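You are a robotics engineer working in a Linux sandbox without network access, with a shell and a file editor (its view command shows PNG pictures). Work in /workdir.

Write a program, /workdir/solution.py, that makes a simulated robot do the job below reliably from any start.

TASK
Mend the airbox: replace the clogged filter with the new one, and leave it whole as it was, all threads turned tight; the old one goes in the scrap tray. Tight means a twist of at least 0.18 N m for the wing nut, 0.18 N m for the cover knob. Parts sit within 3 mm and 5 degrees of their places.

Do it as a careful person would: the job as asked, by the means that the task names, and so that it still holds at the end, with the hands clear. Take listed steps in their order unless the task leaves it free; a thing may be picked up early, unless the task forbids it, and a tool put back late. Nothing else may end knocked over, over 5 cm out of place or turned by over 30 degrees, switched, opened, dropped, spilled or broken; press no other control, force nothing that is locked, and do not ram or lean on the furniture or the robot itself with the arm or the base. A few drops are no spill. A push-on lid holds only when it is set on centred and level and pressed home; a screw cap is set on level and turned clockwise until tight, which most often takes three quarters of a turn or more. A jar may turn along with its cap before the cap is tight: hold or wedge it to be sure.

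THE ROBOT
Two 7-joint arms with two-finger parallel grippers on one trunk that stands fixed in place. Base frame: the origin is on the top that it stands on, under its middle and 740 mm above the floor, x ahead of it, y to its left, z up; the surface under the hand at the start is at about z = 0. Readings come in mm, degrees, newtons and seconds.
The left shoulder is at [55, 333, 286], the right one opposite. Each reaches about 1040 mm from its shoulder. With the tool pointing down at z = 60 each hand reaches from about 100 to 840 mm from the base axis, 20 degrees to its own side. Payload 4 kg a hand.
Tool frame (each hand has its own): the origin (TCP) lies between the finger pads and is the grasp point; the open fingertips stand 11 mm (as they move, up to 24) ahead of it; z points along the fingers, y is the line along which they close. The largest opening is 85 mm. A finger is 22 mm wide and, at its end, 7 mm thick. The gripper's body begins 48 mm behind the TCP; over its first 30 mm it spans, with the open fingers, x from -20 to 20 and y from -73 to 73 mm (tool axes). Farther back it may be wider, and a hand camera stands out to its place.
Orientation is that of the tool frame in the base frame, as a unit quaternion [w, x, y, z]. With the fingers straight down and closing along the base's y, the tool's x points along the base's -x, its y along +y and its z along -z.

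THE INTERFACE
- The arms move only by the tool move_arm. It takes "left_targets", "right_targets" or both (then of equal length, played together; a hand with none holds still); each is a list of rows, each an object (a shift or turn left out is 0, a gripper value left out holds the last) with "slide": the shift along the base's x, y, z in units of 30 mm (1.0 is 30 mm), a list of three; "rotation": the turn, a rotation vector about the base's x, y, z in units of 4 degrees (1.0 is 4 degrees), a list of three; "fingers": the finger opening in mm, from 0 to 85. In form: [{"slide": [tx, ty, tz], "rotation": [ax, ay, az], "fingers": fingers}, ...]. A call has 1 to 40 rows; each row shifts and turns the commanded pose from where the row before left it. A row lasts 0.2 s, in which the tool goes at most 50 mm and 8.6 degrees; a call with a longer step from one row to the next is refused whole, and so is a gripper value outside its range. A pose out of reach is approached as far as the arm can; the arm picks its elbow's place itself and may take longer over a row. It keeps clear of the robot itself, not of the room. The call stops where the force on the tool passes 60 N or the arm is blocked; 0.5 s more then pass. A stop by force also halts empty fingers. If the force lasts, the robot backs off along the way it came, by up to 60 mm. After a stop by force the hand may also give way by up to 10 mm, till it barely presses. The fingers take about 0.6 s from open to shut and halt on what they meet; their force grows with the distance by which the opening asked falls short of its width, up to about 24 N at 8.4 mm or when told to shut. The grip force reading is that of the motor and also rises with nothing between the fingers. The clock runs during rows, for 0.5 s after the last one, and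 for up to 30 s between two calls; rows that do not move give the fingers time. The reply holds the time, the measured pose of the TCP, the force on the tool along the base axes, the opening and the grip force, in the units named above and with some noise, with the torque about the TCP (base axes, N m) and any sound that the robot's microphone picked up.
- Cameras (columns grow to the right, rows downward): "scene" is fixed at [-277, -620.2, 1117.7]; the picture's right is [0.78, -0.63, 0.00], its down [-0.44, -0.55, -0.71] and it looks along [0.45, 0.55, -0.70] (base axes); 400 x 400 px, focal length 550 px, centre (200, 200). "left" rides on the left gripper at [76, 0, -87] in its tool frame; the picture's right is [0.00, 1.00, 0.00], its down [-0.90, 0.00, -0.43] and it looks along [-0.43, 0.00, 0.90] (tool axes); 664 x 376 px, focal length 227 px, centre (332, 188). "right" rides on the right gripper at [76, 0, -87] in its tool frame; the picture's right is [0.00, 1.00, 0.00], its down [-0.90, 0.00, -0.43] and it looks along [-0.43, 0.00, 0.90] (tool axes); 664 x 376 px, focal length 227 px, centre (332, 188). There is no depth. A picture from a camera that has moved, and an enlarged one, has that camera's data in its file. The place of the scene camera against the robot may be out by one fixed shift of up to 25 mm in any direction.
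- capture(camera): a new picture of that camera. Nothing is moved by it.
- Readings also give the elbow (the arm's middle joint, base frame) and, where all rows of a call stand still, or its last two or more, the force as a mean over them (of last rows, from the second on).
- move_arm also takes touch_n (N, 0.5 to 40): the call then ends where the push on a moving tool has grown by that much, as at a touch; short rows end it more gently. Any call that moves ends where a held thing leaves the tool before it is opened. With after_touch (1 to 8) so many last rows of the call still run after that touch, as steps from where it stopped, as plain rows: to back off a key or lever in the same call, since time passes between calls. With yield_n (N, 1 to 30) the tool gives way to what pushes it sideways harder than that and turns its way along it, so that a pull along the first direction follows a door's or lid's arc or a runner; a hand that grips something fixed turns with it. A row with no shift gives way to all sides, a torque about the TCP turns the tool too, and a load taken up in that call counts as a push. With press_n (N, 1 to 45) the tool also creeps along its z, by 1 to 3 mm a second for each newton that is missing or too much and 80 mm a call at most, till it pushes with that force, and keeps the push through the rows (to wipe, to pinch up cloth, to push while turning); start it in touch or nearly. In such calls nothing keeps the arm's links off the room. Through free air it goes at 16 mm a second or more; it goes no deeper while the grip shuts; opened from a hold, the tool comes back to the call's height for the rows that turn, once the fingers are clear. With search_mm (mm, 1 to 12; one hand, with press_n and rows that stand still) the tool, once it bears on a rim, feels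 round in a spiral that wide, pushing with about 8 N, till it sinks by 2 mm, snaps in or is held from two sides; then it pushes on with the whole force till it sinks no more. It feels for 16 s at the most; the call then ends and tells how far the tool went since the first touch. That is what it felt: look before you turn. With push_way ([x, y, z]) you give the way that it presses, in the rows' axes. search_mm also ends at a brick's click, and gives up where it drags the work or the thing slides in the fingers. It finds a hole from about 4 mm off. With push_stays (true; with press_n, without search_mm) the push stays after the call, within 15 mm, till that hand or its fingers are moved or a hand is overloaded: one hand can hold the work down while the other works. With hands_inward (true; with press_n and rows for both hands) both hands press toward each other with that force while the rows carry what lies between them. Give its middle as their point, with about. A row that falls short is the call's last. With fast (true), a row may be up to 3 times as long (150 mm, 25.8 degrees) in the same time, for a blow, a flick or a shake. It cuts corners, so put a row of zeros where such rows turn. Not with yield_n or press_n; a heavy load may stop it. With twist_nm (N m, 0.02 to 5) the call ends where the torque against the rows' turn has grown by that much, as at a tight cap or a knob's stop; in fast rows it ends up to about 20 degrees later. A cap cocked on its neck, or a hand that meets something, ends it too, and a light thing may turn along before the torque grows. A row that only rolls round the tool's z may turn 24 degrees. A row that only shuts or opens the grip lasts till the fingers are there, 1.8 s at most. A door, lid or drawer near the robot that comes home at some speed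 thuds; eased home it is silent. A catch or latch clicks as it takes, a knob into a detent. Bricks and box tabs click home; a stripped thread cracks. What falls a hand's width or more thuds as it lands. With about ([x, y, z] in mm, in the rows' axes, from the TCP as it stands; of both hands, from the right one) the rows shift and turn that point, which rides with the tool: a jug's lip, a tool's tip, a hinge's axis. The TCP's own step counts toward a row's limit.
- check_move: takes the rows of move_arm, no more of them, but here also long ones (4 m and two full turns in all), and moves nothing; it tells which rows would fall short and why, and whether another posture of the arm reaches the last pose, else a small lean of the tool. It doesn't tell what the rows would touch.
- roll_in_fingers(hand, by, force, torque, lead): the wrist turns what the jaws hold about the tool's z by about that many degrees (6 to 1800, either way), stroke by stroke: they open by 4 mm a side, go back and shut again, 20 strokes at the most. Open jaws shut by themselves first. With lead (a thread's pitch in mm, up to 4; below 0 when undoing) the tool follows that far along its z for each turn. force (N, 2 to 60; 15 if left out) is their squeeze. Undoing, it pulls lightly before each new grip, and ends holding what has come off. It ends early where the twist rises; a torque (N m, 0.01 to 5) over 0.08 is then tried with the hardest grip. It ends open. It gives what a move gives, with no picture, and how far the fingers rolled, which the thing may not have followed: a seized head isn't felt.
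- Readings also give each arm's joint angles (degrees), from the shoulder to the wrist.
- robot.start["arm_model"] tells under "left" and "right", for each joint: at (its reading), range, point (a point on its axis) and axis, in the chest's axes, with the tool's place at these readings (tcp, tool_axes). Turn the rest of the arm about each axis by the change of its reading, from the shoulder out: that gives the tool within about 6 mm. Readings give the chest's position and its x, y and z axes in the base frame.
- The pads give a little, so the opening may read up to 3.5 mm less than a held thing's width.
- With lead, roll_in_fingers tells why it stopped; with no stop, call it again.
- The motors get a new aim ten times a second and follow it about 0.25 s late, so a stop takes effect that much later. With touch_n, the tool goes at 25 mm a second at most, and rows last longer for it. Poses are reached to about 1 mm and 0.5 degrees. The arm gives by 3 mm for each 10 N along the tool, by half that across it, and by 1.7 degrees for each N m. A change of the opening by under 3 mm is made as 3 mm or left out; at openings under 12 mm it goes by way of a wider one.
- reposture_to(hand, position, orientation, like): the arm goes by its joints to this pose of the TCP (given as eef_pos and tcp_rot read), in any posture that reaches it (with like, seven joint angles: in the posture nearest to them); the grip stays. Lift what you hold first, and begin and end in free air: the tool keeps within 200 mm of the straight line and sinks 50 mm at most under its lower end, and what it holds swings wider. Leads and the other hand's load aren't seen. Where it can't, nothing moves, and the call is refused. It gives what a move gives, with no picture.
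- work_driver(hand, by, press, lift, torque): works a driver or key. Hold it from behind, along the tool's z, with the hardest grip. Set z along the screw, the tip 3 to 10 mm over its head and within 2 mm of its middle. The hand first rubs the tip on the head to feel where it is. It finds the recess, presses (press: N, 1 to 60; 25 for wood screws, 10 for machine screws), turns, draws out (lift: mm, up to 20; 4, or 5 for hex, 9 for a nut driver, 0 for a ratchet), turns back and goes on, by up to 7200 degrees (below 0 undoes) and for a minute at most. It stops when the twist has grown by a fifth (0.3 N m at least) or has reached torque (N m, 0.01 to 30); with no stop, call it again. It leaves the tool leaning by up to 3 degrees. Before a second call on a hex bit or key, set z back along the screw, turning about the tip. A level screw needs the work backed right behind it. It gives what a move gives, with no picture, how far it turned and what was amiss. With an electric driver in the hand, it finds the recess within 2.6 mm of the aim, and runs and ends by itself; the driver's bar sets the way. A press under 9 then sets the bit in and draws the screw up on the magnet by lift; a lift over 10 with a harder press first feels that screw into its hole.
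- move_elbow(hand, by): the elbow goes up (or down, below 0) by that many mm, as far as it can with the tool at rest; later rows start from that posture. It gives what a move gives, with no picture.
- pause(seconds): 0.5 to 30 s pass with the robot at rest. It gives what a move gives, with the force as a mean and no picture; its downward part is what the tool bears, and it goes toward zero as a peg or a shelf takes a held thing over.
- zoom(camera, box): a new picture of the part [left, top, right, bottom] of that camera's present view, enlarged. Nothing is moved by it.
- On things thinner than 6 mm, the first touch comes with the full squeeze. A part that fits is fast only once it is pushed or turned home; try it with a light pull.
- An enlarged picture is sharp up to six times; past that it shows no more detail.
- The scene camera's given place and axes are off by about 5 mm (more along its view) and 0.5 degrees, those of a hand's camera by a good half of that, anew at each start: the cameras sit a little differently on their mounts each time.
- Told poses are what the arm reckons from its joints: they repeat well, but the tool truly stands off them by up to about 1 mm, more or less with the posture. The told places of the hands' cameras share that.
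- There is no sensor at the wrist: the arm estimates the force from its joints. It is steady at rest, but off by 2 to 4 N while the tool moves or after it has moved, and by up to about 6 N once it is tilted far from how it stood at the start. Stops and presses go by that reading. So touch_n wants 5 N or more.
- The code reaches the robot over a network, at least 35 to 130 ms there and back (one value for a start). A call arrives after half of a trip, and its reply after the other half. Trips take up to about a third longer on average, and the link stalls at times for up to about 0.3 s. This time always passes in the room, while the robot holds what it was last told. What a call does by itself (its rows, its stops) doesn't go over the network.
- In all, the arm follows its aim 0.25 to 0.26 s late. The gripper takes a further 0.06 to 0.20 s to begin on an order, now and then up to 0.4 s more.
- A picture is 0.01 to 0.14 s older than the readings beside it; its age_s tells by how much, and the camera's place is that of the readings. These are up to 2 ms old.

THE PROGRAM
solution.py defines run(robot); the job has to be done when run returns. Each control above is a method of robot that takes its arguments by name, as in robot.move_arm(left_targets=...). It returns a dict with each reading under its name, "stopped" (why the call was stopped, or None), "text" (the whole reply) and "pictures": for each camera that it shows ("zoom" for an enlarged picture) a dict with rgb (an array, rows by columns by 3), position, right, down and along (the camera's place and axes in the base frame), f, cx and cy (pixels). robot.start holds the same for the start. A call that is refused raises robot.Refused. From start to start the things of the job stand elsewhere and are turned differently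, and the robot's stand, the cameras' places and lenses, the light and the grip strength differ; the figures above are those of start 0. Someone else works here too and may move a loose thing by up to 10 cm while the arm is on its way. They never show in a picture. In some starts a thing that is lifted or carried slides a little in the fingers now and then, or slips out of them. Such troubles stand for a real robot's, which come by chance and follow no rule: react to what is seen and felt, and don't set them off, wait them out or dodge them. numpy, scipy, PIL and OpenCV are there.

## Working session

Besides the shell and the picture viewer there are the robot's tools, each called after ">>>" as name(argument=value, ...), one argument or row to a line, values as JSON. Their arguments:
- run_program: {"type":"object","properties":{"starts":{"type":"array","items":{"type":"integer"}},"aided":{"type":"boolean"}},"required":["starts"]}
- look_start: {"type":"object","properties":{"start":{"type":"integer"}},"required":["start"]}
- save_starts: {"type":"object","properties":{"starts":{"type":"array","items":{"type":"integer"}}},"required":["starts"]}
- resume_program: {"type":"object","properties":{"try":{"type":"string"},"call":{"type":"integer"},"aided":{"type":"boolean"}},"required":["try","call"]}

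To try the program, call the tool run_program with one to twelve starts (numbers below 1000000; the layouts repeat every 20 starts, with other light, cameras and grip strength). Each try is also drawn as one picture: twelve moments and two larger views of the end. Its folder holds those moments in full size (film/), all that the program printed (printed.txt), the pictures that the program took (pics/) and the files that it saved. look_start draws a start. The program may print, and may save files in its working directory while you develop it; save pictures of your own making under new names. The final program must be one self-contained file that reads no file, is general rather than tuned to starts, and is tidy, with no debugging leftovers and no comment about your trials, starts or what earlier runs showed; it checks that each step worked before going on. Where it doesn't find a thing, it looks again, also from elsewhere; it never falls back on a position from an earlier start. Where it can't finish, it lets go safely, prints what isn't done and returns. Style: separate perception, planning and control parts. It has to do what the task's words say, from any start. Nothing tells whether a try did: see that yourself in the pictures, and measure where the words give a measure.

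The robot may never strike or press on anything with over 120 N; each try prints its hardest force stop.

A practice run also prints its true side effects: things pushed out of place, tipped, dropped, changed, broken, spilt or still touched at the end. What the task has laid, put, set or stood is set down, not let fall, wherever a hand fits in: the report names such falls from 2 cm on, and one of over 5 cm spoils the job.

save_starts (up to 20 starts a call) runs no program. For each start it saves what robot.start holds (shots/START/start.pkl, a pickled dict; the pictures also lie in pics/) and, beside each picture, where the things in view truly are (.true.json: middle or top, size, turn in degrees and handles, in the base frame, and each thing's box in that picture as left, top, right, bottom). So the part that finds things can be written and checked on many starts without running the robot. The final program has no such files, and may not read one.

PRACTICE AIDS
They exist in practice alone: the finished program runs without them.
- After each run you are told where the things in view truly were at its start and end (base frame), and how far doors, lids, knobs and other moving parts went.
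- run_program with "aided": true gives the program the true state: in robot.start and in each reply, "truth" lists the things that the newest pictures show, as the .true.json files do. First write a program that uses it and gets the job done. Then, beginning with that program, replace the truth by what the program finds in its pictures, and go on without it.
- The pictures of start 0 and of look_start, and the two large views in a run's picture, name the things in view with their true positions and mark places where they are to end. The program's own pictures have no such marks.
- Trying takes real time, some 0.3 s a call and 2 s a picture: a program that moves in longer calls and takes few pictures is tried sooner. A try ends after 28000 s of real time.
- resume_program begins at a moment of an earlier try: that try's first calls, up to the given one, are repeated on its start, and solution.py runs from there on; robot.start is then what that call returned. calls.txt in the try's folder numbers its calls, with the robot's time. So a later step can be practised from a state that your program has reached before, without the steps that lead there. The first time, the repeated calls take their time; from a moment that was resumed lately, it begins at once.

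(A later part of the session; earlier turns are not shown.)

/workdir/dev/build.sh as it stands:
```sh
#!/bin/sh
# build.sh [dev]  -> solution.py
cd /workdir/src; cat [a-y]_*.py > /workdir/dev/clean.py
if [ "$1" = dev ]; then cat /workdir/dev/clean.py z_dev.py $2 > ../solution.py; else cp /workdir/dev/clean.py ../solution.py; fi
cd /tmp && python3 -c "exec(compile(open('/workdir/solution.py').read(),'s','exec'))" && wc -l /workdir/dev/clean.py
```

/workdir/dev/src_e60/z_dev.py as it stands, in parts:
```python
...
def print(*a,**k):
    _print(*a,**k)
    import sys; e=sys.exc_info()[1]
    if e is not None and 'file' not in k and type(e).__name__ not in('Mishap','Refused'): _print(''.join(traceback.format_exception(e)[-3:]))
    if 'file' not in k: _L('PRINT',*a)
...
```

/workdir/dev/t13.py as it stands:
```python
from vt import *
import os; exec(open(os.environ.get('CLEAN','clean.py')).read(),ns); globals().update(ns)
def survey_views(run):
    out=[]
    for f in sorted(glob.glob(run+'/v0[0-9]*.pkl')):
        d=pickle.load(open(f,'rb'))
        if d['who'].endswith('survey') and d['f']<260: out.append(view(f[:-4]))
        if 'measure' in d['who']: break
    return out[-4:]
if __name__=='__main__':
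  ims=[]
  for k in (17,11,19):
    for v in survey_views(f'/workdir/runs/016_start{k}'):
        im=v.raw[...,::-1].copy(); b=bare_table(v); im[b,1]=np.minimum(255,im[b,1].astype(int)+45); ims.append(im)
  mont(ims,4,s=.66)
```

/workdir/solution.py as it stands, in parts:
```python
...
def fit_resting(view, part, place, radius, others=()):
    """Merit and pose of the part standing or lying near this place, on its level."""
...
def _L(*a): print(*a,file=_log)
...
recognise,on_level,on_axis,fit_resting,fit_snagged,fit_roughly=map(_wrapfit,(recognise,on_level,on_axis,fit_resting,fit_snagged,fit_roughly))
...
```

```bash
cd /workdir; cat > dev/cmp62.py <<'EOF'
from collections import Counter
import sys
A,B=[[l.split() for l in open(f)] for f in sys.argv[1:3]]; n=min(len(A),len(B))
for nm,R in(('old',A[:n]),('new',B[:n])):
    ok=[r for r in R if r[3]=='ok']
    print(nm,n,dict(Counter(r[3] for r in R)),'hops %.2f'%(sum(int(r[4]) for r in ok)/len(ok)),'time mean %.1f max %s'%(sum(int(r[5]) for r in R)/n,max(int(r[5]) for r in R)))
for a,b in zip(A,B):
    if b[3] not in('ok','grip0') or (a[3]=='ok' and b[3]=='ok' and int(b[4])>int(a[4])): print('O',' '.join(a)[:150]); print('N',' '.join(b)[:150])
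EOF
python3 dev/cmp62.py /tmp/t62_old.txt /tmp/t62_new.txt
```

```text
old 149 {'grip1': 3, 'grip0': 10, 'park': 2, 'ok': 131, 'long': 3} hops 1.30 time mean 4.9 max 34
new 149 {'long': 2, 'grip0': 10, 'ok': 137} hops 1.33 time mean 10.2 max 87
O 99 new_filter 90 grip1 2 7 (371,-226) r0>0(422,-198)t90 r12>35(431,-205)t43
N 99 new_filter 90 long 6 79 (371,-226) r0>55(333,-258)t35 r0>55(333,-258)t35 r0>55(333,-258)t35 r0>55(333,-258)t35 r0>55(333,-258)t35 r0>55(333,-258)t3
O 1 wing_nut 118 long 6 21 (295,165) r12>45(352,210)t61 r0>43(352,230)t53 r0>43(352,230)t53 r0>43(352,230)t53 r0>43(352,230)t53 r0>43(352,230)t53 r0>43(
N 1 wing_nut 118 long 6 87 (295,165) r12>45(320,262)t61 r0>55(300,244)t41 r0>55(300,244)t41 r0>55(300,244)t41 r0>55(300,244)t41 r0>55(300,244)t41 r0>55(
```

```bash
cd /workdir; cat src/zz_drops.txt | head -50; echo ------; cat src/zz_chaos.txt | head -50; cd dev; export OMP_NUM_THREADS=1 OPENBLAS_NUM_THREADS=1; timeout 550 python3 t37.py > /tmp/d.txt; diff /tmp/c.txt /tmp/d.txt && echo same
```

```text
# ---- practice only: tumble parts onto the table again and again, to exercise the recovery
import random
def run(robot):
    job=Job(_Rob(robot)); h=job.worker; sc=job.scene
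    for s in job.steps()[:6]:
        assert job.persist(*s)
    rng=random.Random(int(h.mount.p[0]*1e6))
    def fetch(part):
        job.finding.locate(part); job.handling.take(part)
    for n,part in enumerate([sc.retainer,sc.nut,sc.knob,sc.retainer,sc.nut,sc.new,sc.knob,sc.retainer]):
        if not job.persist('fetch %s'%part.name,fetch,part): print('FAILED before',n); break
        ter=job.planner.terrain(part); spots=ter.free_spots(part,sc.stud,sc.stud)[:25]
        for _ in range(50):
            spot=rng.choice(spots); lean=rng.choice([45,60,70] if part is sc.retainer else [0,-30,30,45,60])
            tool=tool_pose(level(spot,rng.uniform(90,150)),rng.uniform(-180,180),lean)
            if h.reach.effort(tool)<1.5 and ter.crowding(tool,85)<4: break
        try:
            job.mover.travel(h,tool); part.pose=h.pose@h.hold; part.lost=True; h.load=None; h.fingers(85)
        except Mishap as m: print('setup',m)
        job.let_go(rest=False); t0=h.readings['time_s']; _L('DROP',part.name,tool.p,lean)
        def recover(part):
            job.finding.locate(part); _L('FOUND',part.name,part.middle,'tilt %.0f'%part.pose.tilt); _S.setdefault('tl',[]).append(round(part.pose.tilt)); job.handling.take(part); job.handling.park(h)
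            if not job.sight.resting(h,part): raise Mishap('not standing')
        _S['tl']=[]; ok=job.persist('  '+part.name,recover,part)
        print(n,part.name,'OK' if ok else 'FAILED',_S['tl'],'%.0fs'%(h.readings['time_s']-t0))
        if not ok: break
    job.let_go(); np.save('heights.npy',sc.table.heights)
------

# ---- practice only: let go of carried parts at random, to exercise the recovery
import random
CHAOS={'cover knob':.5,'wing nut':.4,'retainer':.25,'cover':.25,'new filter':.25,'clogged filter':.25}
_send1=Hand.send; _C={'n':0,'plan':None}
_close0=Hand.close
def _close(self,part):
    _close0(self,part)
    if 'rng' not in _C: _C['rng']=random.Random(int(self.mount.p[0]*1e6))
    r=_C['rng']; _C['plan']=r.uniform(2,45) if r.random()<CHAOS[part.name] and _C['n']<4 else None
Hand.close=_close
def _send(self,rows,**o):
    w=_who()
    if self.load and _C['plan'] is not None and not any(k in w for k in('unscrew','tighten','start_thread','fingers','is_caught')):
        if _C['plan']<len(rows):
            k=int(_C['plan']); _C['plan']=None; _C['n']+=1; rows=[dict(x) for x in rows[:k+2]]; rows[k]['fingers']=min(85.,self.span+12); _L('CHAOS',self.load.name)
            _send1(self,rows); return _send1(self,[{'fingers':0.},{},{}]) or 'chaos'
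        _C['plan']-=len(rows)
    return _send1(self,rows,**o)
Hand.send=_send
same
```

```bash
cd /workdir; pkill -f t62.py; python3 dev/cmp62.py /tmp/t62_old.txt /tmp/t62_new.txt | head -3 | cut -c1-150; dev/build.sh dev zz_drops.txt; df -h /workdir | tail -1
```

```text
old 191 {'grip1': 3, 'grip0': 15, 'park': 2, 'ok': 168, 'long': 3} hops 1.32 time mean 4.9 max 34
new 191 {'long': 2, 'grip0': 15, 'ok': 174} hops 1.34 time mean 9.7 max 87
O 99 new_filter 90 grip1 2 7 (371,-226) r0>0(422,-198)t90 r12>35(431,-205)t43
2266 /workdir/dev/clean.py
/dev/vda        252G   13G   69G  16% /
```

>>> run_program(
  starts=[6,17,57,1],
  aided=true,
)

```text
start 6: the program ran to its end; ended at 684 s after 381 calls; force stops 2, the hardest at 60 N; side effects: none; picture: runs/055_start6/film.png
truly, at the start (base frame, mm): new filter middle [362.0, 444.0, 25.0], turned 11.0 degrees; airbox cover middle [283.0, 212.0, 80.0], turned -135.0 degrees; cover knob middle [283.0, 212.0, 136.0], turned -135.0 degrees; scrap tray top [99.0, -141.0, 4.0], turned -135.0 degrees; leaflet middle [592.0, 156.0, 133.0], turned -147.0 degrees
truly, at the end (base frame, mm): new filter middle [281.0, 31.0, 25.0], turned 9.0 degrees; filter retainer middle [283.0, 211.0, 92.0], turned -134.0 degrees; airbox cover middle [179.0, 110.0, 44.0], turned -135.0 degrees; wing nut middle [283.0, 212.0, 107.0], turned -135.0 degrees; cover knob middle [340.0, -49.0, 12.0], turned -136.0 degrees; clogged filter middle [283.0, 212.0, 61.0], turned -135.0 degrees; scrap tray top [99.0, -141.0, 4.0], turned -135.0 degrees; oil bottle middle [240.0, -424.0, 102.0], turned -125.0 degrees
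have the new filter at hand: it slipped out of the fingers
fetch retainer: the fingers did not close on it squarely
setup it slipped out of the fingers
  retainer: the fingers did not close on it squarely
  retainer: it slipped out of the fingers
  retainer: it slipped out of the fingers
  retainer: it slipped out of the fingers
  retainer: the fingers did not close on it squarely
  retainer: it slipped out of the fingers
  retainer: the fingers did not close on it squarely
  retainer: it slipped out of the fingers
  retainer: it slipped out of the fingers
  retainer: it slipped out of the fingers
0 retainer FAILED [0, 0, 0, 0, 0, 0, 0, 0, 0, 0] 277s

start 17: the program ran to its end; ended at 717 s after 423 calls; force stops 1, the hardest at 60 N; side effects: none; picture: runs/055_start17/film.png
truly, at the start (base frame, mm): new filter middle [491.0, 378.0, 25.0], turned -119.0 degrees; airbox cover middle [283.0, 212.0, 80.0], turned -135.0 degrees; cover knob middle [283.0, 212.0, 136.0], turned -135.0 degrees; scrap tray top [99.0, -141.0, 4.0], turned -135.0 degrees; leaflet middle [496.0, 39.0, 133.0], turned -151.0 degrees; ball bearing middle [141.0, 14.0, 7.0], turned -130.0 degrees; scrap tray middle [99.0, -141.0, 15.0], turned -135.0 degrees
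truly, at the end (base frame, mm): new filter middle [440.0, 189.0, 25.0], turned -29.0 degrees; filter retainer middle [283.0, 211.0, 92.0], turned -133.0 degrees; airbox cover middle [220.0, -31.0, 44.0], turned -134.0 degrees; wing nut middle [283.0, 212.0, 107.0], turned -135.0 degrees; cover knob middle [180.0, 110.0, 12.0], turned 168.0 degrees; clogged filter middle [283.0, 212.0, 61.0], turned -135.0 degrees; scrap tray top [99.0, -141.0, 4.0], turned -135.0 degrees; oil bottle middle [240.0, -424.0, 102.0], turned -125.0 degrees
fetch retainer: the fingers did not close on it squarely
setup stopped in row 3 (right hand): the arm was blocked (hand on something outside)
clearing the right hand: stopped in row 4 (right hand): the arm was blocked (hand on something outside)
clearing the right hand: stopped in row 4 (right hand): the arm was blocked (hand on something outside)
  retainer: the fingers did not close on it squarely
  retainer: stopped in row 3 (right hand): the arm was blocked (hand on something outside)
clearing the right hand: stopped in row 4 (right hand): the arm was blocked (hand on something outside)
clearing the right hand: stopped in row 4 (right hand): the arm was blocked (hand on something outside)
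  retainer: it slipped out of the fingers
  retainer: stopped in row 3 (right hand): the arm was blocked (hand on something outside)
clearing the right hand: stopped in row 4 (right hand): the arm was blocked (hand on something outside)
clearing the right hand: stopped in row 4 (right hand): the arm was blocked (hand on something outside)
  retainer: the fingers did not close on it squarely
  retainer: it slipped out of the fingers
  retainer: the fingers did not close on it squarely
  retainer: stopped in row 3 (right hand): the arm was blocked (hand on something outside)
clearing the right hand: stopped in row 4 (right hand): the arm was blocked (hand on something outside)
clearing the right hand: stopped in row 4 (right hand): the arm was blocked (hand on something outside)
  retainer: it slipped out of the fingers
  retainer: stopped in row 3 (right hand): the arm was blocked (hand on something outside)
clearing the right hand: stopped in row 4 (right hand): the arm was blocked (hand on something outside)
clearing the right hand: stopped in row 4 (right hand): the arm was blocked (hand on something outside)
0 retainer FAILED [0, 0, 0, 0, 0, 0, 0, 0, 0, 0] 310s

start 57: the program ran to its end; ended at 673 s after 398 calls; force stops 2, the hardest at 60 N; side effects: none; picture: runs/055_start57/film.png
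truly, at the start (base frame, mm): new filter middle [491.0, 378.0, 25.0], turned -119.0 degrees; airbox cover middle [283.0, 212.0, 80.0], turned -135.0 degrees; cover knob middle [283.0, 212.0, 136.0], turned -135.0 degrees; scrap tray top [99.0, -141.0, 4.0], turned -135.0 degrees; leaflet middle [496.0, 39.0, 133.0], turned -151.0 degrees; ball bearing middle [141.0, 14.0, 7.0], turned -130.0 degrees; scrap tray middle [99.0, -141.0, 15.0], turned -135.0 degrees
truly, at the end (base frame, mm): new filter middle [199.0, 49.0, 25.0], turned -89.0 degrees; filter retainer middle [283.0, 211.0, 92.0], turned -134.0 degrees; airbox cover middle [219.0, -51.0, 44.0], turned -136.0 degrees; wing nut middle [283.0, 212.0, 107.0], turned -135.0 degrees; cover knob middle [440.0, 190.0, 12.0], turned -163.0 degrees; clogged filter middle [283.0, 212.0, 61.0], turned -135.0 degrees; scrap tray top [99.0, -141.0, 4.0], turned -135.0 degrees; oil bottle middle [240.0, -424.0, 102.0], turned -125.0 degrees
take off the cover: it slipped out of the fingers
fetch retainer: the fingers did not close on it squarely
setup it slipped out of the fingers
  retainer: the fingers did not close on it squarely
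  retainer: it slipped out of the fingers
  retainer: it slipped out of the fingers
  retainer: it slipped out of the fingers
  retainer: the fingers did not close on it squarely
  retainer: it slipped out of the fingers
  retainer: the fingers did not close on it squarely
  retainer: it slipped out of the fingers
  retainer: it slipped out of the fingers
  retainer: it slipped out of the fingers
0 retainer FAILED [0, 0, 0, 0, 0, 0, 0, 0, 0, 0] 257s

start 1: the program ran to its end; ended at 691 s after 429 calls; force stops 9, the hardest at 68 N; side effects: none; picture: runs/055_start1/film.png
truly, at the start (base frame, mm): new filter middle [165.0, 319.0, 25.0], turned -180.0 degrees; airbox cover middle [150.0, 50.0, 80.0], turned -90.0 degrees; cover knob middle [150.0, 50.0, 136.0], turned -90.0 degrees; scrap tray top [270.0, -330.0, 4.0], turned -90.0 degrees; leaflet middle [476.0, 17.0, 133.0], turned -107.0 degrees; spray can middle [590.0, 550.0, 98.0], turned -100.0 degrees
truly, at the end (base frame, mm): new filter middle [279.0, 231.0, 25.0], turned -180.0 degrees; filter retainer middle [150.0, 50.0, 92.0], turned -78.0 degrees; airbox cover middle [280.0, -29.0, 44.0], turned -90.0 degrees; wing nut middle [150.0, 50.0, 107.0], turned -35.0 degrees; cover knob middle [300.0, 70.0, 12.0], turned -118.0 degrees; clogged filter middle [151.0, 50.0, 61.0], turned -90.0 degrees; scrap tray top [270.0, -330.0, 4.0], turned -90.0 degrees; oil bottle middle [570.0, -430.0, 102.0], turned -80.0 degrees; scrap tray middle [270.0, -330.0, 15.0], turned -90.0 degrees
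fetch retainer: the fingers did not close on it squarely
fetch retainer: the fingers did not close on it squarely
fetch retainer: the fingers did not close on it squarely
setup it slipped out of the fingers
  retainer: it slipped out of the fingers
  retainer: it slipped out of the fingers
  retainer: the fingers did not close on it squarely
  retainer: it slipped out of the fingers
  retainer: it slipped out of the fingers
  retainer: it slipped out of the fingers
  retainer: it slipped out of the fingers
  retainer: the fingers did not close on it squarely
  retainer: it slipped out of the fingers
  retainer: it slipped out of the fingers
0 retainer FAILED [0, 0, 0, 0, 0, 0, 0, 0, 0, 0] 278s
```

```bash
cd /workdir; sed -i 's/job.steps()\[:6\]/job.steps()[:8]/; s/\[sc.retainer,sc.nut,sc.knob,sc.retainer,sc.nut,sc.new,sc.knob,sc.retainer\]/[sc.retainer,sc.nut,sc.cover,sc.retainer,sc.new,sc.knob,sc.retainer]/; s/rng.uniform(90,150)/rng.uniform(90,150)+50*(part is sc.cover)/' src/zz_drops.txt; dev/build.sh dev zz_drops.txt; grep -n "steps()\[" solution.py
```

```text
2266 /workdir/dev/clean.py
2338:    for s in job.steps()[:8]:
```

>>> run_program(
  starts=[6,17,1],
  aided=true,
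)

```text
start 6: the program ran to its end; ended at 1960 s after 924 calls; force stops 0; side effects: none; picture: runs/056_start6/film.png
truly, at the start (base frame, mm): new filter middle [362.0, 444.0, 25.0], turned 11.0 degrees; airbox cover middle [283.0, 212.0, 80.0], turned -135.0 degrees; cover knob middle [283.0, 212.0, 136.0], turned -135.0 degrees; scrap tray top [99.0, -141.0, 4.0], turned -135.0 degrees; leaflet middle [592.0, 156.0, 133.0], turned -147.0 degrees
truly, at the end (base frame, mm): new filter middle [242.0, 48.0, 25.0], turned 11.0 degrees; filter retainer middle [241.0, -71.0, 6.0], turned 95.0 degrees; airbox cover middle [382.0, -129.0, 44.0], turned -165.0 degrees; wing nut middle [161.0, 421.0, 7.0], turned -29.0 degrees; cover knob middle [321.0, -29.0, 12.0], turned -135.0 degrees; clogged filter middle [283.0, 212.0, 61.0], turned -135.0 degrees; scrap tray top [99.0, -141.0, 4.0], turned -135.0 degrees; oil bottle middle [240.0, -424.0, 102.0], turned -125.0 degrees
0 retainer OK [0] 35s
  wing nut: it is out of reach
  wing nut: it is out of reach
  wing nut: it is out of reach
  wing nut: it is out of reach
  wing nut: it is out of reach
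  wing nut: it is out of reach
  wing nut: it is out of reach
  wing nut: it is out of reach
  wing nut: it is out of reach
  wing nut: it is out of reach
1 wing nut FAILED [97, 96, 96, 97, 97, 96, 97, 97, 97, 97] 1250s

start 17: the program ran to its end; ended at 7496 s after 1420 calls; force stops 0; side effects: none; picture: runs/056_start17/film.png
truly, at the start (base frame, mm): new filter middle [491.0, 378.0, 25.0], turned -119.0 degrees; airbox cover middle [283.0, 212.0, 80.0], turned -135.0 degrees; cover knob middle [283.0, 212.0, 136.0], turned -135.0 degrees; scrap tray top [99.0, -141.0, 4.0], turned -135.0 degrees; leaflet middle [496.0, 39.0, 133.0], turned -151.0 degrees; ball bearing middle [141.0, 14.0, 7.0], turned -130.0 degrees; scrap tray middle [99.0, -141.0, 15.0], turned -135.0 degrees
truly, at the end (base frame, mm): new filter middle [440.0, 189.0, 25.0], turned -29.0 degrees; filter retainer middle [221.0, 311.0, 6.0], turned 131.0 degrees; airbox cover middle [220.0, -30.0, 44.0], turned -135.0 degrees; wing nut middle [378.0, 89.0, 19.0], turned 121.0 degrees; cover knob middle [200.0, 90.0, 12.0], turned -104.0 degrees; clogged filter middle [283.0, 212.0, 61.0], turned -135.0 degrees; scrap tray top [99.0, -141.0, 4.0], turned -135.0 degrees; oil bottle middle [240.0, -424.0, 102.0], turned -125.0 degrees
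0 retainer OK [0] 26s
  wing nut: it is nowhere to be seen
  wing nut: it is nowhere to be seen
  wing nut: it is nowhere to be seen
  wing nut: it is nowhere to be seen
  wing nut: it is nowhere to be seen
  wing nut: it is nowhere to be seen
  wing nut: it is nowhere to be seen
  wing nut: it is nowhere to be seen
  wing nut: it is nowhere to be seen
  wing nut: it is nowhere to be seen
1 wing nut FAILED [] 6856s

start 1: the program ran to its end; ended at 1155 s after 758 calls; force stops 0; side effects: none; picture: runs/056_start1/film.png
truly, at the start (base frame, mm): new filter middle [165.0, 319.0, 25.0], turned -180.0 degrees; airbox cover middle [150.0, 50.0, 80.0], turned -90.0 degrees; cover knob middle [150.0, 50.0, 136.0], turned -90.0 degrees; scrap tray top [270.0, -330.0, 4.0], turned -90.0 degrees; leaflet middle [476.0, 17.0, 133.0], turned -107.0 degrees; spray can middle [590.0, 550.0, 98.0], turned -100.0 degrees
truly, at the end (base frame, mm): new filter middle [261.0, 209.0, 25.0], turned 124.0 degrees; filter retainer middle [359.0, 190.0, 6.0], turned -45.0 degrees; airbox cover middle [180.0, -91.0, 44.0], turned 110.0 degrees; wing nut middle [260.0, 130.0, 10.0], turned -9.0 degrees; cover knob middle [299.0, 70.0, 12.0], turned 159.0 degrees; clogged filter middle [150.0, 50.0, 61.0], turned -90.0 degrees; scrap tray top [270.0, -330.0, 4.0], turned -90.0 degrees; oil bottle middle [570.0, -430.0, 102.0], turned -80.0 degrees; scrap tray middle [270.0, -330.0, 15.0], turned -90.0 degrees
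0 retainer OK [0] 71s
setup stopped in row 8 (right hand): the arm was blocked (arm near the robot's body)
1 wing nut OK [0] 29s
2 cover OK [0] 26s
3 retainer OK [0] 65s
4 new filter OK [1] 69s
5 cover knob OK [53] 91s
6 retainer OK [0] 49s
```

```bash
cd /workdir; dev/build.sh; cd dev; python3 unused.py | grep -v free; awk 'length>120' ../solution.py | wc -l; grep -c "practice\|_L(\|truth" ../solution.py; cd ..; grep -n "DROP\|PRINT" runs/056_start17/log.txt | head -8 | cut -c1-140; grep "fit_resting.*wing nut" runs/056_start17/log.txt | awk '{for(i=1;i<=NF;i++) if($i=="met") print $(i+1), $0}' | sort -rn | head -8 | cut -c1-200; grep -c "fit_resting.*wing nut" runs/056_start17/log.txt;  grep "fit_resting.*wing nut.* T \[37" runs/056_start17/log.txt | wc -l
```

```text
2266 /workdir/dev/clean.py
unused []
undefined []
0
0
379:DROP retainer [220.   310.   109.52] 45
404:PRINT 0 retainer OK [0] 26s
422:DROP wing nut [360.   130.   143.91] -30
528:PRINT   wing nut: it is nowhere to be seen
637:PRINT   wing nut: it is nowhere to be seen
755:PRINT   wing nut: it is nowhere to be seen
870:PRINT   wing nut: it is nowhere to be seen
976:PRINT   wing nut: it is nowhere to be seen
0.69    v075 fit_resting fetch>locate>inspect>resting wing nut met 0.69 [180.   149.47   9.97] tilt 0.0 spin 80 col 1.00 T [180.0, 150.0, 10.0] [0.0, 19.0] -100.0 0 1.2s
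0.66    v060 fit_resting take_off>resting wing nut met 0.66 [180.37 150.41   9.67] tilt 0.0 spin 80 col 1.00 T [180.0, 150.0, 10.0] [0.0, 19.0] -100.0 0 1.0s
0.33    v797 fit_resting recover>locate>search>sightings>scan wing nut met 0.33 [386.5   86.42   9.55] tilt 0.0 spin 29 col 0.40 T [378.0, 89.0, 19.0] [-1.0, 40.0] 121.0 126 8.3s
0.33    v641 fit_resting recover>locate>search>sightings>scan wing nut met 0.33 [398.84 352.57   9.9 ] tilt 90.2 spin 15 col 0.34 T [378.0, 89.0, 19.0] [-1.0, 40.0] 121.0 126 7.8s
0.33    v431 fit_resting recover>locate>search>sightings>scan wing nut met 0.33 [386.43  86.63   9.62] tilt 0.0 spin 29 col 0.40 T [378.0, 89.0, 19.0] [-1.0, 40.0] 121.0 126 7.1s
0.33    v379 fit_resting recover>locate>search>sightings>scan wing nut met 0.33 [445.47 169.94   9.77] tilt 92.4 spin -169 col 0.28 T [378.0, 89.0, 19.0] [-1.0, 40.0] 121.0 126 7.6s
0.33    v353 fit_resting recover>locate>search>sightings>scan wing nut met 0.33 [389.39  87.73   9.68] tilt 0.0 spin 29 col 0.33 T [378.0, 89.0, 19.0] [-1.0, 40.0] 121.0 126 10.0s
0.32    v604 fit_resting recover>locate>search>sightings>scan wing nut met 0.32 [387.89  87.37   9.99] tilt 179.8 spin -63 col 0.33 T [378.0, 89.0, 19.0] [-1.0, 40.0] 121.0 126 10.7s
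745
726
```

View /workdir/runs/056_start17/film.png

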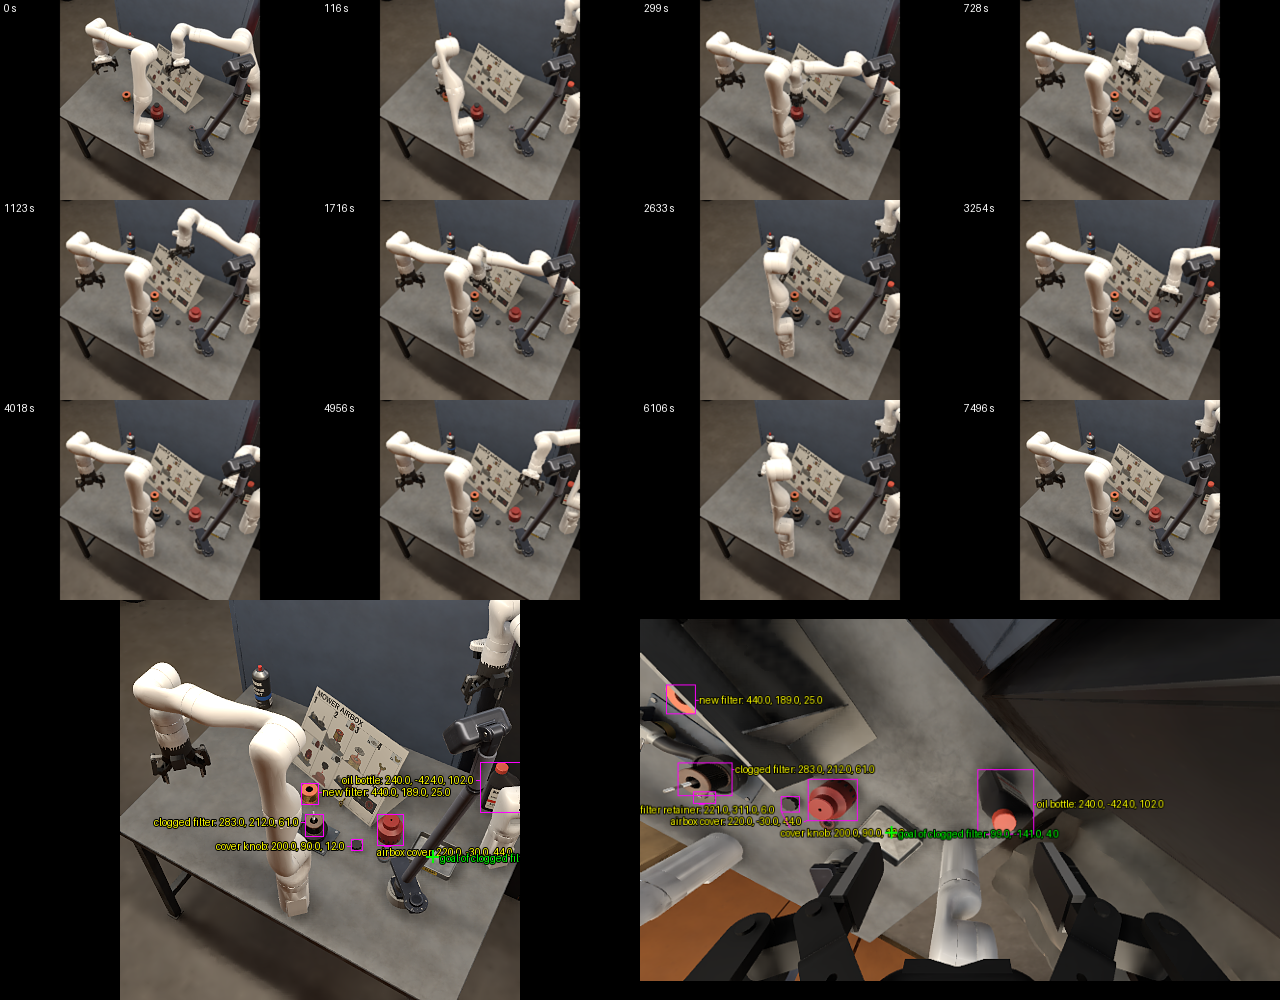

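>>> run_program(
  starts=[300,301,302,303,304,305,306,307,308,309,310,311],
)

```text
start 300: the program ran to its end; ended at 1131 s after 664 calls; force stops 0; side effects: none; picture: runs/057_start300/film.png
truly, at the start (base frame, mm): new filter middle [425.0, 236.0, 25.0], turned -55.0 degrees; airbox cover middle [250.0, 150.0, 80.0], turned -90.0 degrees; cover knob middle [250.0, 150.0, 136.0], turned -90.0 degrees; scrap tray top [370.0, -230.0, 4.0], turned -90.0 degrees; ball bearing middle [290.0, -90.0, 7.0], turned -85.0 degrees; leaflet middle [612.0, 242.0, 133.0], turned -89.0 degrees; scrap tray middle [370.0, -230.0, 15.0], turned -90.0 degrees; spray can middle [690.0, 650.0, 98.0], turned -100.0 degrees
truly, at the end (base frame, mm): new filter middle [250.0, 150.0, 61.0], turned -1.0 degrees; airbox cover middle [251.0, 150.0, 80.0], turned -90.0 degrees; cover knob middle [250.0, 150.0, 136.0], turned -79.0 degrees; clogged filter middle [370.0, -232.0, 29.0], turned -165.0 degrees; scrap tray top [370.0, -230.0, 4.0], turned -90.0 degrees; scrap tray middle [370.0, -230.0, 15.0], turned -90.0 degrees
The wing nut holds 0.58 N m.
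The cover knob holds 0.59 N m.
The airbox is mended.

start 301: the program ran to its end; ended at 1225 s after 732 calls; force stops 0; side effects: none; picture: runs/057_start301/film.png
truly, at the start (base frame, mm): new filter middle [165.0, 319.0, 25.0], turned -180.0 degrees; airbox cover middle [150.0, 50.0, 80.0], turned -90.0 degrees; cover knob middle [150.0, 50.0, 136.0], turned -90.0 degrees; scrap tray top [270.0, -330.0, 4.0], turned -90.0 degrees; leaflet middle [476.0, 17.0, 133.0], turned -107.0 degrees; ball bearing middle [190.0, -190.0, 7.0], turned -85.0 degrees; spray can middle [590.0, 550.0, 98.0], turned -100.0 degrees
truly, at the end (base frame, mm): new filter middle [150.0, 51.0, 61.0], turned -162.0 degrees; airbox cover middle [151.0, 50.0, 80.0], turned -90.0 degrees; cover knob middle [150.0, 50.0, 136.0], turned -148.0 degrees; clogged filter middle [273.0, -328.0, 29.0], turned 126.0 degrees; scrap tray top [270.0, -330.0, 4.0], turned -90.0 degrees; oil bottle middle [570.0, -430.0, 102.0], turned -80.0 degrees; scrap tray middle [270.0, -330.0, 15.0], turned -90.0 degrees
put on the retainer: the fingers did not close on it squarely
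The wing nut holds 0.77 N m.
The cover knob holds 0.54 N m.
The airbox is mended.

start 302: the program ran to its end; ended at 1223 s after 699 calls; force stops 0; side effects: none; picture: runs/057_start302/film.png
truly, at the start (base frame, mm): new filter middle [306.0, -39.0, 25.0], turned -51.0 degrees; airbox cover middle [200.0, -50.0, 80.0], turned -90.0 degrees; cover knob middle [200.0, -50.0, 136.0], turned -90.0 degrees; scrap tray top [320.0, -430.0, 4.0], turned -90.0 degrees; oil bottle middle [620.0, -530.0, 102.0], turned -80.0 degrees; leaflet middle [545.0, 148.0, 133.0], turned -80.0 degrees; scrap tray middle [320.0, -430.0, 15.0], turned -90.0 degrees
truly, at the end (base frame, mm): new filter middle [200.0, -50.0, 61.0], turned 43.0 degrees; airbox cover middle [200.0, -50.0, 80.0], turned -90.0 degrees; cover knob middle [200.0, -50.0, 136.0], turned -127.0 degrees; clogged filter middle [322.0, -430.0, 29.0], turned 150.0 degrees; scrap tray top [320.0, -430.0, 4.0], turned -90.0 degrees; scrap tray middle [320.0, -430.0, 15.0], turned -90.0 degrees; ball bearing middle [240.0, -290.0, 7.0], turned -85.0 degrees
put on the retainer: it slipped out of the fingers
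put on the retainer: the fingers did not close on it squarely
The wing nut holds 0.80 N m.
The cover knob holds 0.50 N m.
The airbox is mended.

start 303: the program ran to its end; ended at 1186 s after 676 calls; force stops 0; side effects: none; picture: runs/057_start303/film.png
truly, at the start (base frame, mm): new filter middle [320.0, 273.0, 25.0], turned 65.0 degrees; airbox cover middle [200.0, 100.0, 80.0], turned -90.0 degrees; cover knob middle [200.0, 100.0, 136.0], turned -90.0 degrees; scrap tray top [320.0, -280.0, 4.0], turned -90.0 degrees; leaflet middle [557.0, 80.0, 133.0], turned -94.0 degrees; spray can middle [640.0, 600.0, 98.0], turned -100.0 degrees; ball bearing middle [240.0, -140.0, 7.0], turned -85.0 degrees; scrap tray middle [320.0, -280.0, 15.0], turned -90.0 degrees
truly, at the end (base frame, mm): new filter middle [200.0, 100.0, 61.0], turned 78.0 degrees; airbox cover middle [200.0, 100.0, 80.0], turned -90.0 degrees; cover knob middle [200.0, 100.0, 136.0], turned -115.0 degrees; clogged filter middle [323.0, -281.0, 29.0], turned 71.0 degrees; scrap tray top [320.0, -280.0, 4.0], turned -90.0 degrees; scrap tray middle [320.0, -280.0, 15.0], turned -90.0 degrees
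The wing nut holds 0.56 N m.
The cover knob holds 0.57 N m.
The airbox is mended.

start 304: the program ran to its end; ended at 1227 s after 700 calls; force stops 0; side effects: none; picture: runs/057_start304/film.png
truly, at the start (base frame, mm): new filter middle [331.0, 351.0, 25.0], turned -113.0 degrees; airbox cover middle [200.0, 150.0, 80.0], turned -90.0 degrees; cover knob middle [200.0, 150.0, 136.0], turned -90.0 degrees; scrap tray top [320.0, -230.0, 4.0], turned -90.0 degrees; leaflet middle [577.0, 367.0, 133.0], turned -86.0 degrees; ball bearing middle [240.0, -90.0, 7.0], turned -85.0 degrees; scrap tray middle [320.0, -230.0, 15.0], turned -90.0 degrees; spray can middle [640.0, 650.0, 98.0], turned -100.0 degrees
truly, at the end (base frame, mm): new filter middle [200.0, 150.0, 61.0], turned -83.0 degrees; airbox cover middle [200.0, 150.0, 80.0], turned -90.0 degrees; cover knob middle [200.0, 150.0, 136.0], turned -127.0 degrees; clogged filter middle [322.0, -231.0, 29.0], turned 75.0 degrees; scrap tray top [320.0, -230.0, 4.0], turned -90.0 degrees; scrap tray middle [320.0, -230.0, 15.0], turned -90.0 degrees
The wing nut holds 0.68 N m.
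The cover knob holds 0.58 N m.
The airbox is mended.

start 305: the program ran to its end; ended at 1275 s after 707 calls; force stops 0; side effects: none; picture: runs/057_start305/film.png
truly, at the start (base frame, mm): new filter middle [243.0, 462.0, 25.0], turned 7.0 degrees; airbox cover middle [250.0, 150.0, 80.0], turned -90.0 degrees; cover knob middle [250.0, 150.0, 136.0], turned -90.0 degrees; scrap tray top [370.0, -230.0, 4.0], turned -90.0 degrees; leaflet middle [516.0, 349.0, 133.0], turned -100.0 degrees; spray can middle [690.0, 650.0, 98.0], turned -100.0 degrees; ball bearing middle [290.0, -90.0, 7.0], turned -85.0 degrees
truly, at the end (base frame, mm): new filter middle [250.0, 150.0, 61.0], turned 17.0 degrees; airbox cover middle [249.0, 150.0, 80.0], turned -90.0 degrees; cover knob middle [250.0, 150.0, 136.0], turned -86.0 degrees; clogged filter middle [370.0, -227.0, 29.0], turned -164.0 degrees; scrap tray top [370.0, -230.0, 4.0], turned -90.0 degrees; scrap tray middle [370.0, -230.0, 15.0], turned -90.0 degrees
The wing nut holds 0.75 N m.
The cover knob holds 0.64 N m.
The airbox is mended.

start 306: the program ran to its end; ended at 1214 s after 694 calls; force stops 0; side effects: none; picture: runs/057_start306/film.png
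truly, at the start (base frame, mm): new filter middle [362.0, 444.0, 25.0], turned 11.0 degrees; airbox cover middle [283.0, 212.0, 80.0], turned -135.0 degrees; cover knob middle [283.0, 212.0, 136.0], turned -135.0 degrees; scrap tray top [99.0, -141.0, 4.0], turned -135.0 degrees; leaflet middle [592.0, 156.0, 133.0], turned -147.0 degrees; ball bearing middle [141.0, 14.0, 7.0], turned -130.0 degrees; scrap tray middle [99.0, -141.0, 15.0], turned -135.0 degrees
truly, at the end (base frame, mm): new filter middle [283.0, 212.0, 61.0], turned 19.0 degrees; airbox cover middle [283.0, 212.0, 80.0], turned -135.0 degrees; cover knob middle [283.0, 212.0, 136.0], turned 34.0 degrees; clogged filter middle [98.0, -142.0, 29.0], turned 135.0 degrees; scrap tray top [99.0, -141.0, 4.0], turned -135.0 degrees; oil bottle middle [240.0, -424.0, 102.0], turned -125.0 degrees
The wing nut holds 0.37 N m.
The cover knob holds 0.42 N m.
The airbox is mended.

start 307: the program ran to its end; ended at 1173 s after 673 calls; force stops 0; side effects: none; picture: runs/057_start307/film.png
truly, at the start (base frame, mm): new filter middle [258.0, 256.0, 25.0], turned 24.0 degrees; airbox cover middle [200.0, -50.0, 80.0], turned -90.0 degrees; cover knob middle [200.0, -50.0, 136.0], turned -90.0 degrees; scrap tray top [320.0, -430.0, 4.0], turned -90.0 degrees; leaflet middle [544.0, 134.0, 133.0], turned -78.0 degrees; oil bottle middle [620.0, -530.0, 102.0], turned -80.0 degrees; scrap tray middle [320.0, -430.0, 15.0], turned -90.0 degrees; ball bearing middle [240.0, -290.0, 7.0], turned -85.0 degrees
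truly, at the end (base frame, mm): new filter middle [200.0, -50.0, 61.0], turned 85.0 degrees; airbox cover middle [200.0, -50.0, 80.0], turned -90.0 degrees; cover knob middle [200.0, -50.0, 136.0], turned -94.0 degrees; clogged filter middle [322.0, -433.0, 29.0], turned 54.0 degrees; scrap tray top [320.0, -430.0, 4.0], turned -90.0 degrees; scrap tray middle [320.0, -430.0, 15.0], turned -90.0 degrees; ball bearing middle [240.0, -290.0, 7.0], turned -85.0 degrees
The wing nut holds 0.54 N m.
The cover knob holds 0.52 N m.
The airbox is mended.

start 308: the program ran to its end; ended at 1380 s after 743 calls; force stops 0; side effects: none; picture: runs/057_start308/film.png
truly, at the start (base frame, mm): new filter middle [221.0, 322.0, 25.0], turned 12.0 degrees; airbox cover middle [200.0, -50.0, 80.0], turned -90.0 degrees; cover knob middle [200.0, -50.0, 136.0], turned -90.0 degrees; scrap tray top [320.0, -430.0, 4.0], turned -90.0 degrees; leaflet middle [507.0, 62.0, 133.0], turned -70.0 degrees; ball bearing middle [240.0, -290.0, 7.0], turned -85.0 degrees; scrap tray middle [320.0, -430.0, 15.0], turned -90.0 degrees
truly, at the end (base frame, mm): airbox cover middle [200.0, -50.0, 80.0], turned -45.0 degrees; cover knob middle [200.0, -50.0, 136.0], turned -136.0 degrees; clogged filter middle [319.0, -432.0, 29.0], turned 45.0 degrees; scrap tray top [320.0, -430.0, 4.0], turned -90.0 degrees; scrap tray middle [320.0, -430.0, 15.0], turned -90.0 degrees; ball bearing middle [240.0, -290.0, 7.0], turned -85.0 degrees
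take off the cover: it slipped out of the fingers
The wing nut holds 0.90 N m.
The cover knob holds 0.85 N m.
The airbox is mended.

start 309: the program ran to its end; ended at 1164 s after 658 calls; force stops 0; side effects: none; picture: runs/057_start309/film.png
truly, at the start (base frame, mm): new filter middle [224.0, 262.0, 25.0], turned -89.0 degrees; airbox cover middle [200.0, 0.0, 80.0], turned -90.0 degrees; cover knob middle [200.0, 0.0, 136.0], turned -90.0 degrees; scrap tray top [320.0, -380.0, 4.0], turned -90.0 degrees; leaflet middle [491.0, 137.0, 133.0], turned -95.0 degrees; ball bearing middle [240.0, -240.0, 7.0], turned -85.0 degrees
truly, at the end (base frame, mm): new filter middle [200.0, 0.0, 61.0], turned -37.0 degrees; airbox cover middle [200.0, 0.0, 80.0], turned -90.0 degrees; cover knob middle [200.0, 0.0, 136.0], turned -122.0 degrees; clogged filter middle [322.0, -381.0, 29.0], turned 150.0 degrees; scrap tray top [320.0, -380.0, 4.0], turned -90.0 degrees; scrap tray middle [320.0, -380.0, 15.0], turned -90.0 degrees; ball bearing middle [240.0, -240.0, 7.0], turned -85.0 degrees; oil bottle middle [620.0, -480.0, 102.0], turned -80.0 degrees
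The wing nut holds 0.64 N m.
The cover knob holds 0.78 N m.
The airbox is mended.

start 310: the program ran to its end; ended at 2969 s after 1488 calls; force stops 0; side effects: none; picture: runs/057_start310/film.png
truly, at the start (base frame, mm): new filter middle [216.0, 438.0, 25.0], turned -107.0 degrees; airbox cover middle [150.0, 50.0, 80.0], turned -90.0 degrees; cover knob middle [150.0, 50.0, 136.0], turned -90.0 degrees; scrap tray top [270.0, -330.0, 4.0], turned -90.0 degrees; leaflet middle [500.0, 180.0, 133.0], turned -89.0 degrees; ball bearing middle [190.0, -190.0, 7.0], turned -85.0 degrees; scrap tray middle [270.0, -330.0, 15.0], turned -90.0 degrees
truly, at the end (base frame, mm): new filter middle [150.0, 50.0, 61.0], turned -121.0 degrees; filter retainer middle [147.0, 50.0, 133.0], turned -94.0 degrees; airbox cover middle [301.0, -51.0, 44.0], turned -90.0 degrees; wing nut middle [379.0, -151.0, 10.0], turned 126.0 degrees; cover knob middle [300.0, 70.0, 12.0], turned -117.0 degrees; clogged filter middle [259.0, -357.0, 29.0], turned 115.0 degrees; scrap tray top [270.0, -330.0, 4.0], turned -90.0 degrees; oil bottle middle [570.0, -430.0, 102.0], turned -80.0 degrees; scrap tray middle [270.0, -330.0, 15.0], turned -90.0 degrees
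put on the retainer: it is not to be seen in the fingers
clearing the right hand: it slipped out of the fingers
put on the retainer: it is nowhere to be seen
put on the retainer: it is nowhere to be seen
put on the retainer: it is nowhere to be seen
put on the retainer: it is nowhere to be seen
put on the retainer: it is nowhere to be seen
put on the retainer: it is nowhere to be seen
put on the retainer: it is nowhere to be seen
put on the retainer: it is nowhere to be seen
put on the retainer: it is nowhere to be seen
Not done: put on the retainer; put on the wing nut; put on the cover; put on the cover knob; see that the clogged filter is still in the tray

start 311: the program ran to its end; ended at 1266 s after 704 calls; force stops 0; side effects: none; picture: runs/057_start311/film.png
truly, at the start (base frame, mm): new filter middle [234.0, 430.0, 25.0], turned 173.0 degrees; airbox cover middle [250.0, 150.0, 80.0], turned -90.0 degrees; cover knob middle [250.0, 150.0, 136.0], turned -90.0 degrees; scrap tray top [370.0, -230.0, 4.0], turned -90.0 degrees; leaflet middle [511.0, 365.0, 133.0], turned -93.0 degrees; ball bearing middle [290.0, -90.0, 7.0], turned -85.0 degrees; spray can middle [690.0, 650.0, 98.0], turned -100.0 degrees; scrap tray middle [370.0, -230.0, 15.0], turned -90.0 degrees
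truly, at the end (base frame, mm): new filter middle [250.0, 150.0, 61.0], turned 122.0 degrees; airbox cover middle [250.0, 151.0, 80.0], turned -90.0 degrees; cover knob middle [250.0, 150.0, 136.0], turned -49.0 degrees; clogged filter middle [370.0, -227.0, 29.0], turned -165.0 degrees; scrap tray top [370.0, -230.0, 4.0], turned -90.0 degrees; scrap tray middle [370.0, -230.0, 15.0], turned -90.0 degrees; leaflet middle [511.0, 365.0, 133.0], turned -93.0 degrees
put on the wing nut: it slipped out of the fingers
The wing nut holds 0.74 N m.
The cover knob holds 0.60 N m.
The airbox is mended.
```

```bash
cd /workdir; cp solution.py dev/banked_057.py; cp -r src dev/src_057; R=runs/057_start310; ls $R/pics | wc -l; grep -n "left the tool" $R/calls.txt | head; head -3 $R/calls.txt | cut -c1-200; sed -n 19,90p src/f_find.py
```

```text
1854
1 1.0 s move_arm
2 7.3 s reposture_to
3 7.4 s capture
def best_fit(view, part, poses, radius, others=(), tilt=0.01, floor=None):
    """Merit and pose of the best fit near one of these poses.

    With a floor, the part has to rest on that level and to be mostly in sight.
    """
    shape, fits = part.shape, [(0.0, None)]
    give = [9, 9, 4, tilt, tilt, 6 if shape.period or 10 < poses[0].tilt < 170 else 0.01]
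    for _, pose in sweep(view, shape, poses, radius, others)[:3]:
        pose, merit = refine([view], shape, pose, give, others)
        merit *= min(1.0, colour_share(view, part.colour, pose(shape.bulk)) / part.colour.share)
        if floor is not None:
            whole = shape.contour(pose.inverse()(view.camera.p))
            merit *= min(1.0, 1.6 * len(view.contour(shape, pose, others)[0]) / len(whole))
            merit *= np.interp(shape.lowest(pose) - floor, [-10, -4, 6, 14], [0, 1, 1, 0])
        fits.append((merit, pose))
    return likeliest(fits)


def recognise(view, part, poses, radius, others=(), tilt=0.01):
    """The part's pose, if the picture shows it near one of these poses."""
    merit, pose = best_fit(view, part, poses, radius, others, tilt)
    return pose if merit > LEAST_MERIT else None


def fit_roughly(view, part, pose, radius, others=()):
    """Merit and pose of the part near this pose, for a camera that may sit well off its told place."""
    return best_fit(view, part, [pose.moved(UP * rise) for rise in range(-20, 21, 4)], radius, others, 0.5)


def fit_resting(view, part, place, radius, others=()):
    """Merit and pose of the part standing or lying near this place, on its level."""
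    shape = part.shape
    poses = [shape.resting(turn(UP * spin), place) for spin in spins(part, 6)]
    fits = [best_fit(view, part, poses, radius, others, floor=place[2])]
    if fits[0][0] > SURE_MERIT and abs(fits[0][1].p[2] - place[2]) < 4:
        return fits[0]
    merit, pose = best_fit(view, part, poses, radius, others, 4, place[2])
    fits.append((merit - 0.04, pose))
    for tilt, roll in part.rests:
        poses = [shape.resting(turn(UP * way) @ turn([0, tilt, 0]) @ turn(UP * roll), place)
                 for way in (spins(part, 6) if tilt == 180 else range(0, 360, 10))]
        fits.append(best_fit(view, part, poses, radius, others, 4, place[2]))
    return likeliest(fits)


def fit_snagged(view, part, stud, others=()):
    """Merit and pose of the part caught on the stud above its seat, perhaps askew."""
    tilts = [np.zeros(3)] + [tilt * heading(way) for tilt in (8, 16) for way in range(0, 360, 45)]
    poses = [Pose(level(stud, part.seat + rise), turn(tilt) @ turn(UP * spin))
             for rise in range(0, 31, 5) for tilt in tilts for spin in spins(part, 12)]
    return best_fit(view, part, poses, 12, others, tilt=5)


def on_level(view, part, pose, z, others=()):
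    """Fit again with the part's height held at z, which makes its place more exact if it is seen from above."""
    eye, middle = view.camera.p, pose(part.shape.middle)
    if eye[2] - middle[2] < 0.4 * apart(eye, middle):
        return pose
    shift = (middle - eye) * (z - pose.p[2]) / (middle[2] - eye[2])
    give = [3, 3, 0.05, 0.01, 0.01, 4 if part.shape.period else 0.01]
    return refine([view], part.shape, pose.moved(shift), give, others, COARSE_TO_FINE[2:])[0]


def on_axis(view, part, pose, stud, others=()):
    """Fit again with the part held on the stud's axis, which makes its height more exact."""
    eye, middle = view.camera.p, pose(part.shape.middle)
    ray = middle - eye
    z = pose.p[2] + ray[2] * ((stud - middle)[:2] @ ray[:2]) / (ray[:2] @ ray[:2])
    give = [0.03, 0.03, 3, 0.01, 0.01, 4]
    return refine([view], part.shape, upright(level(stud, z), pose.spin), give, others,
                  COARSE_TO_FINE[1:])[0]
```

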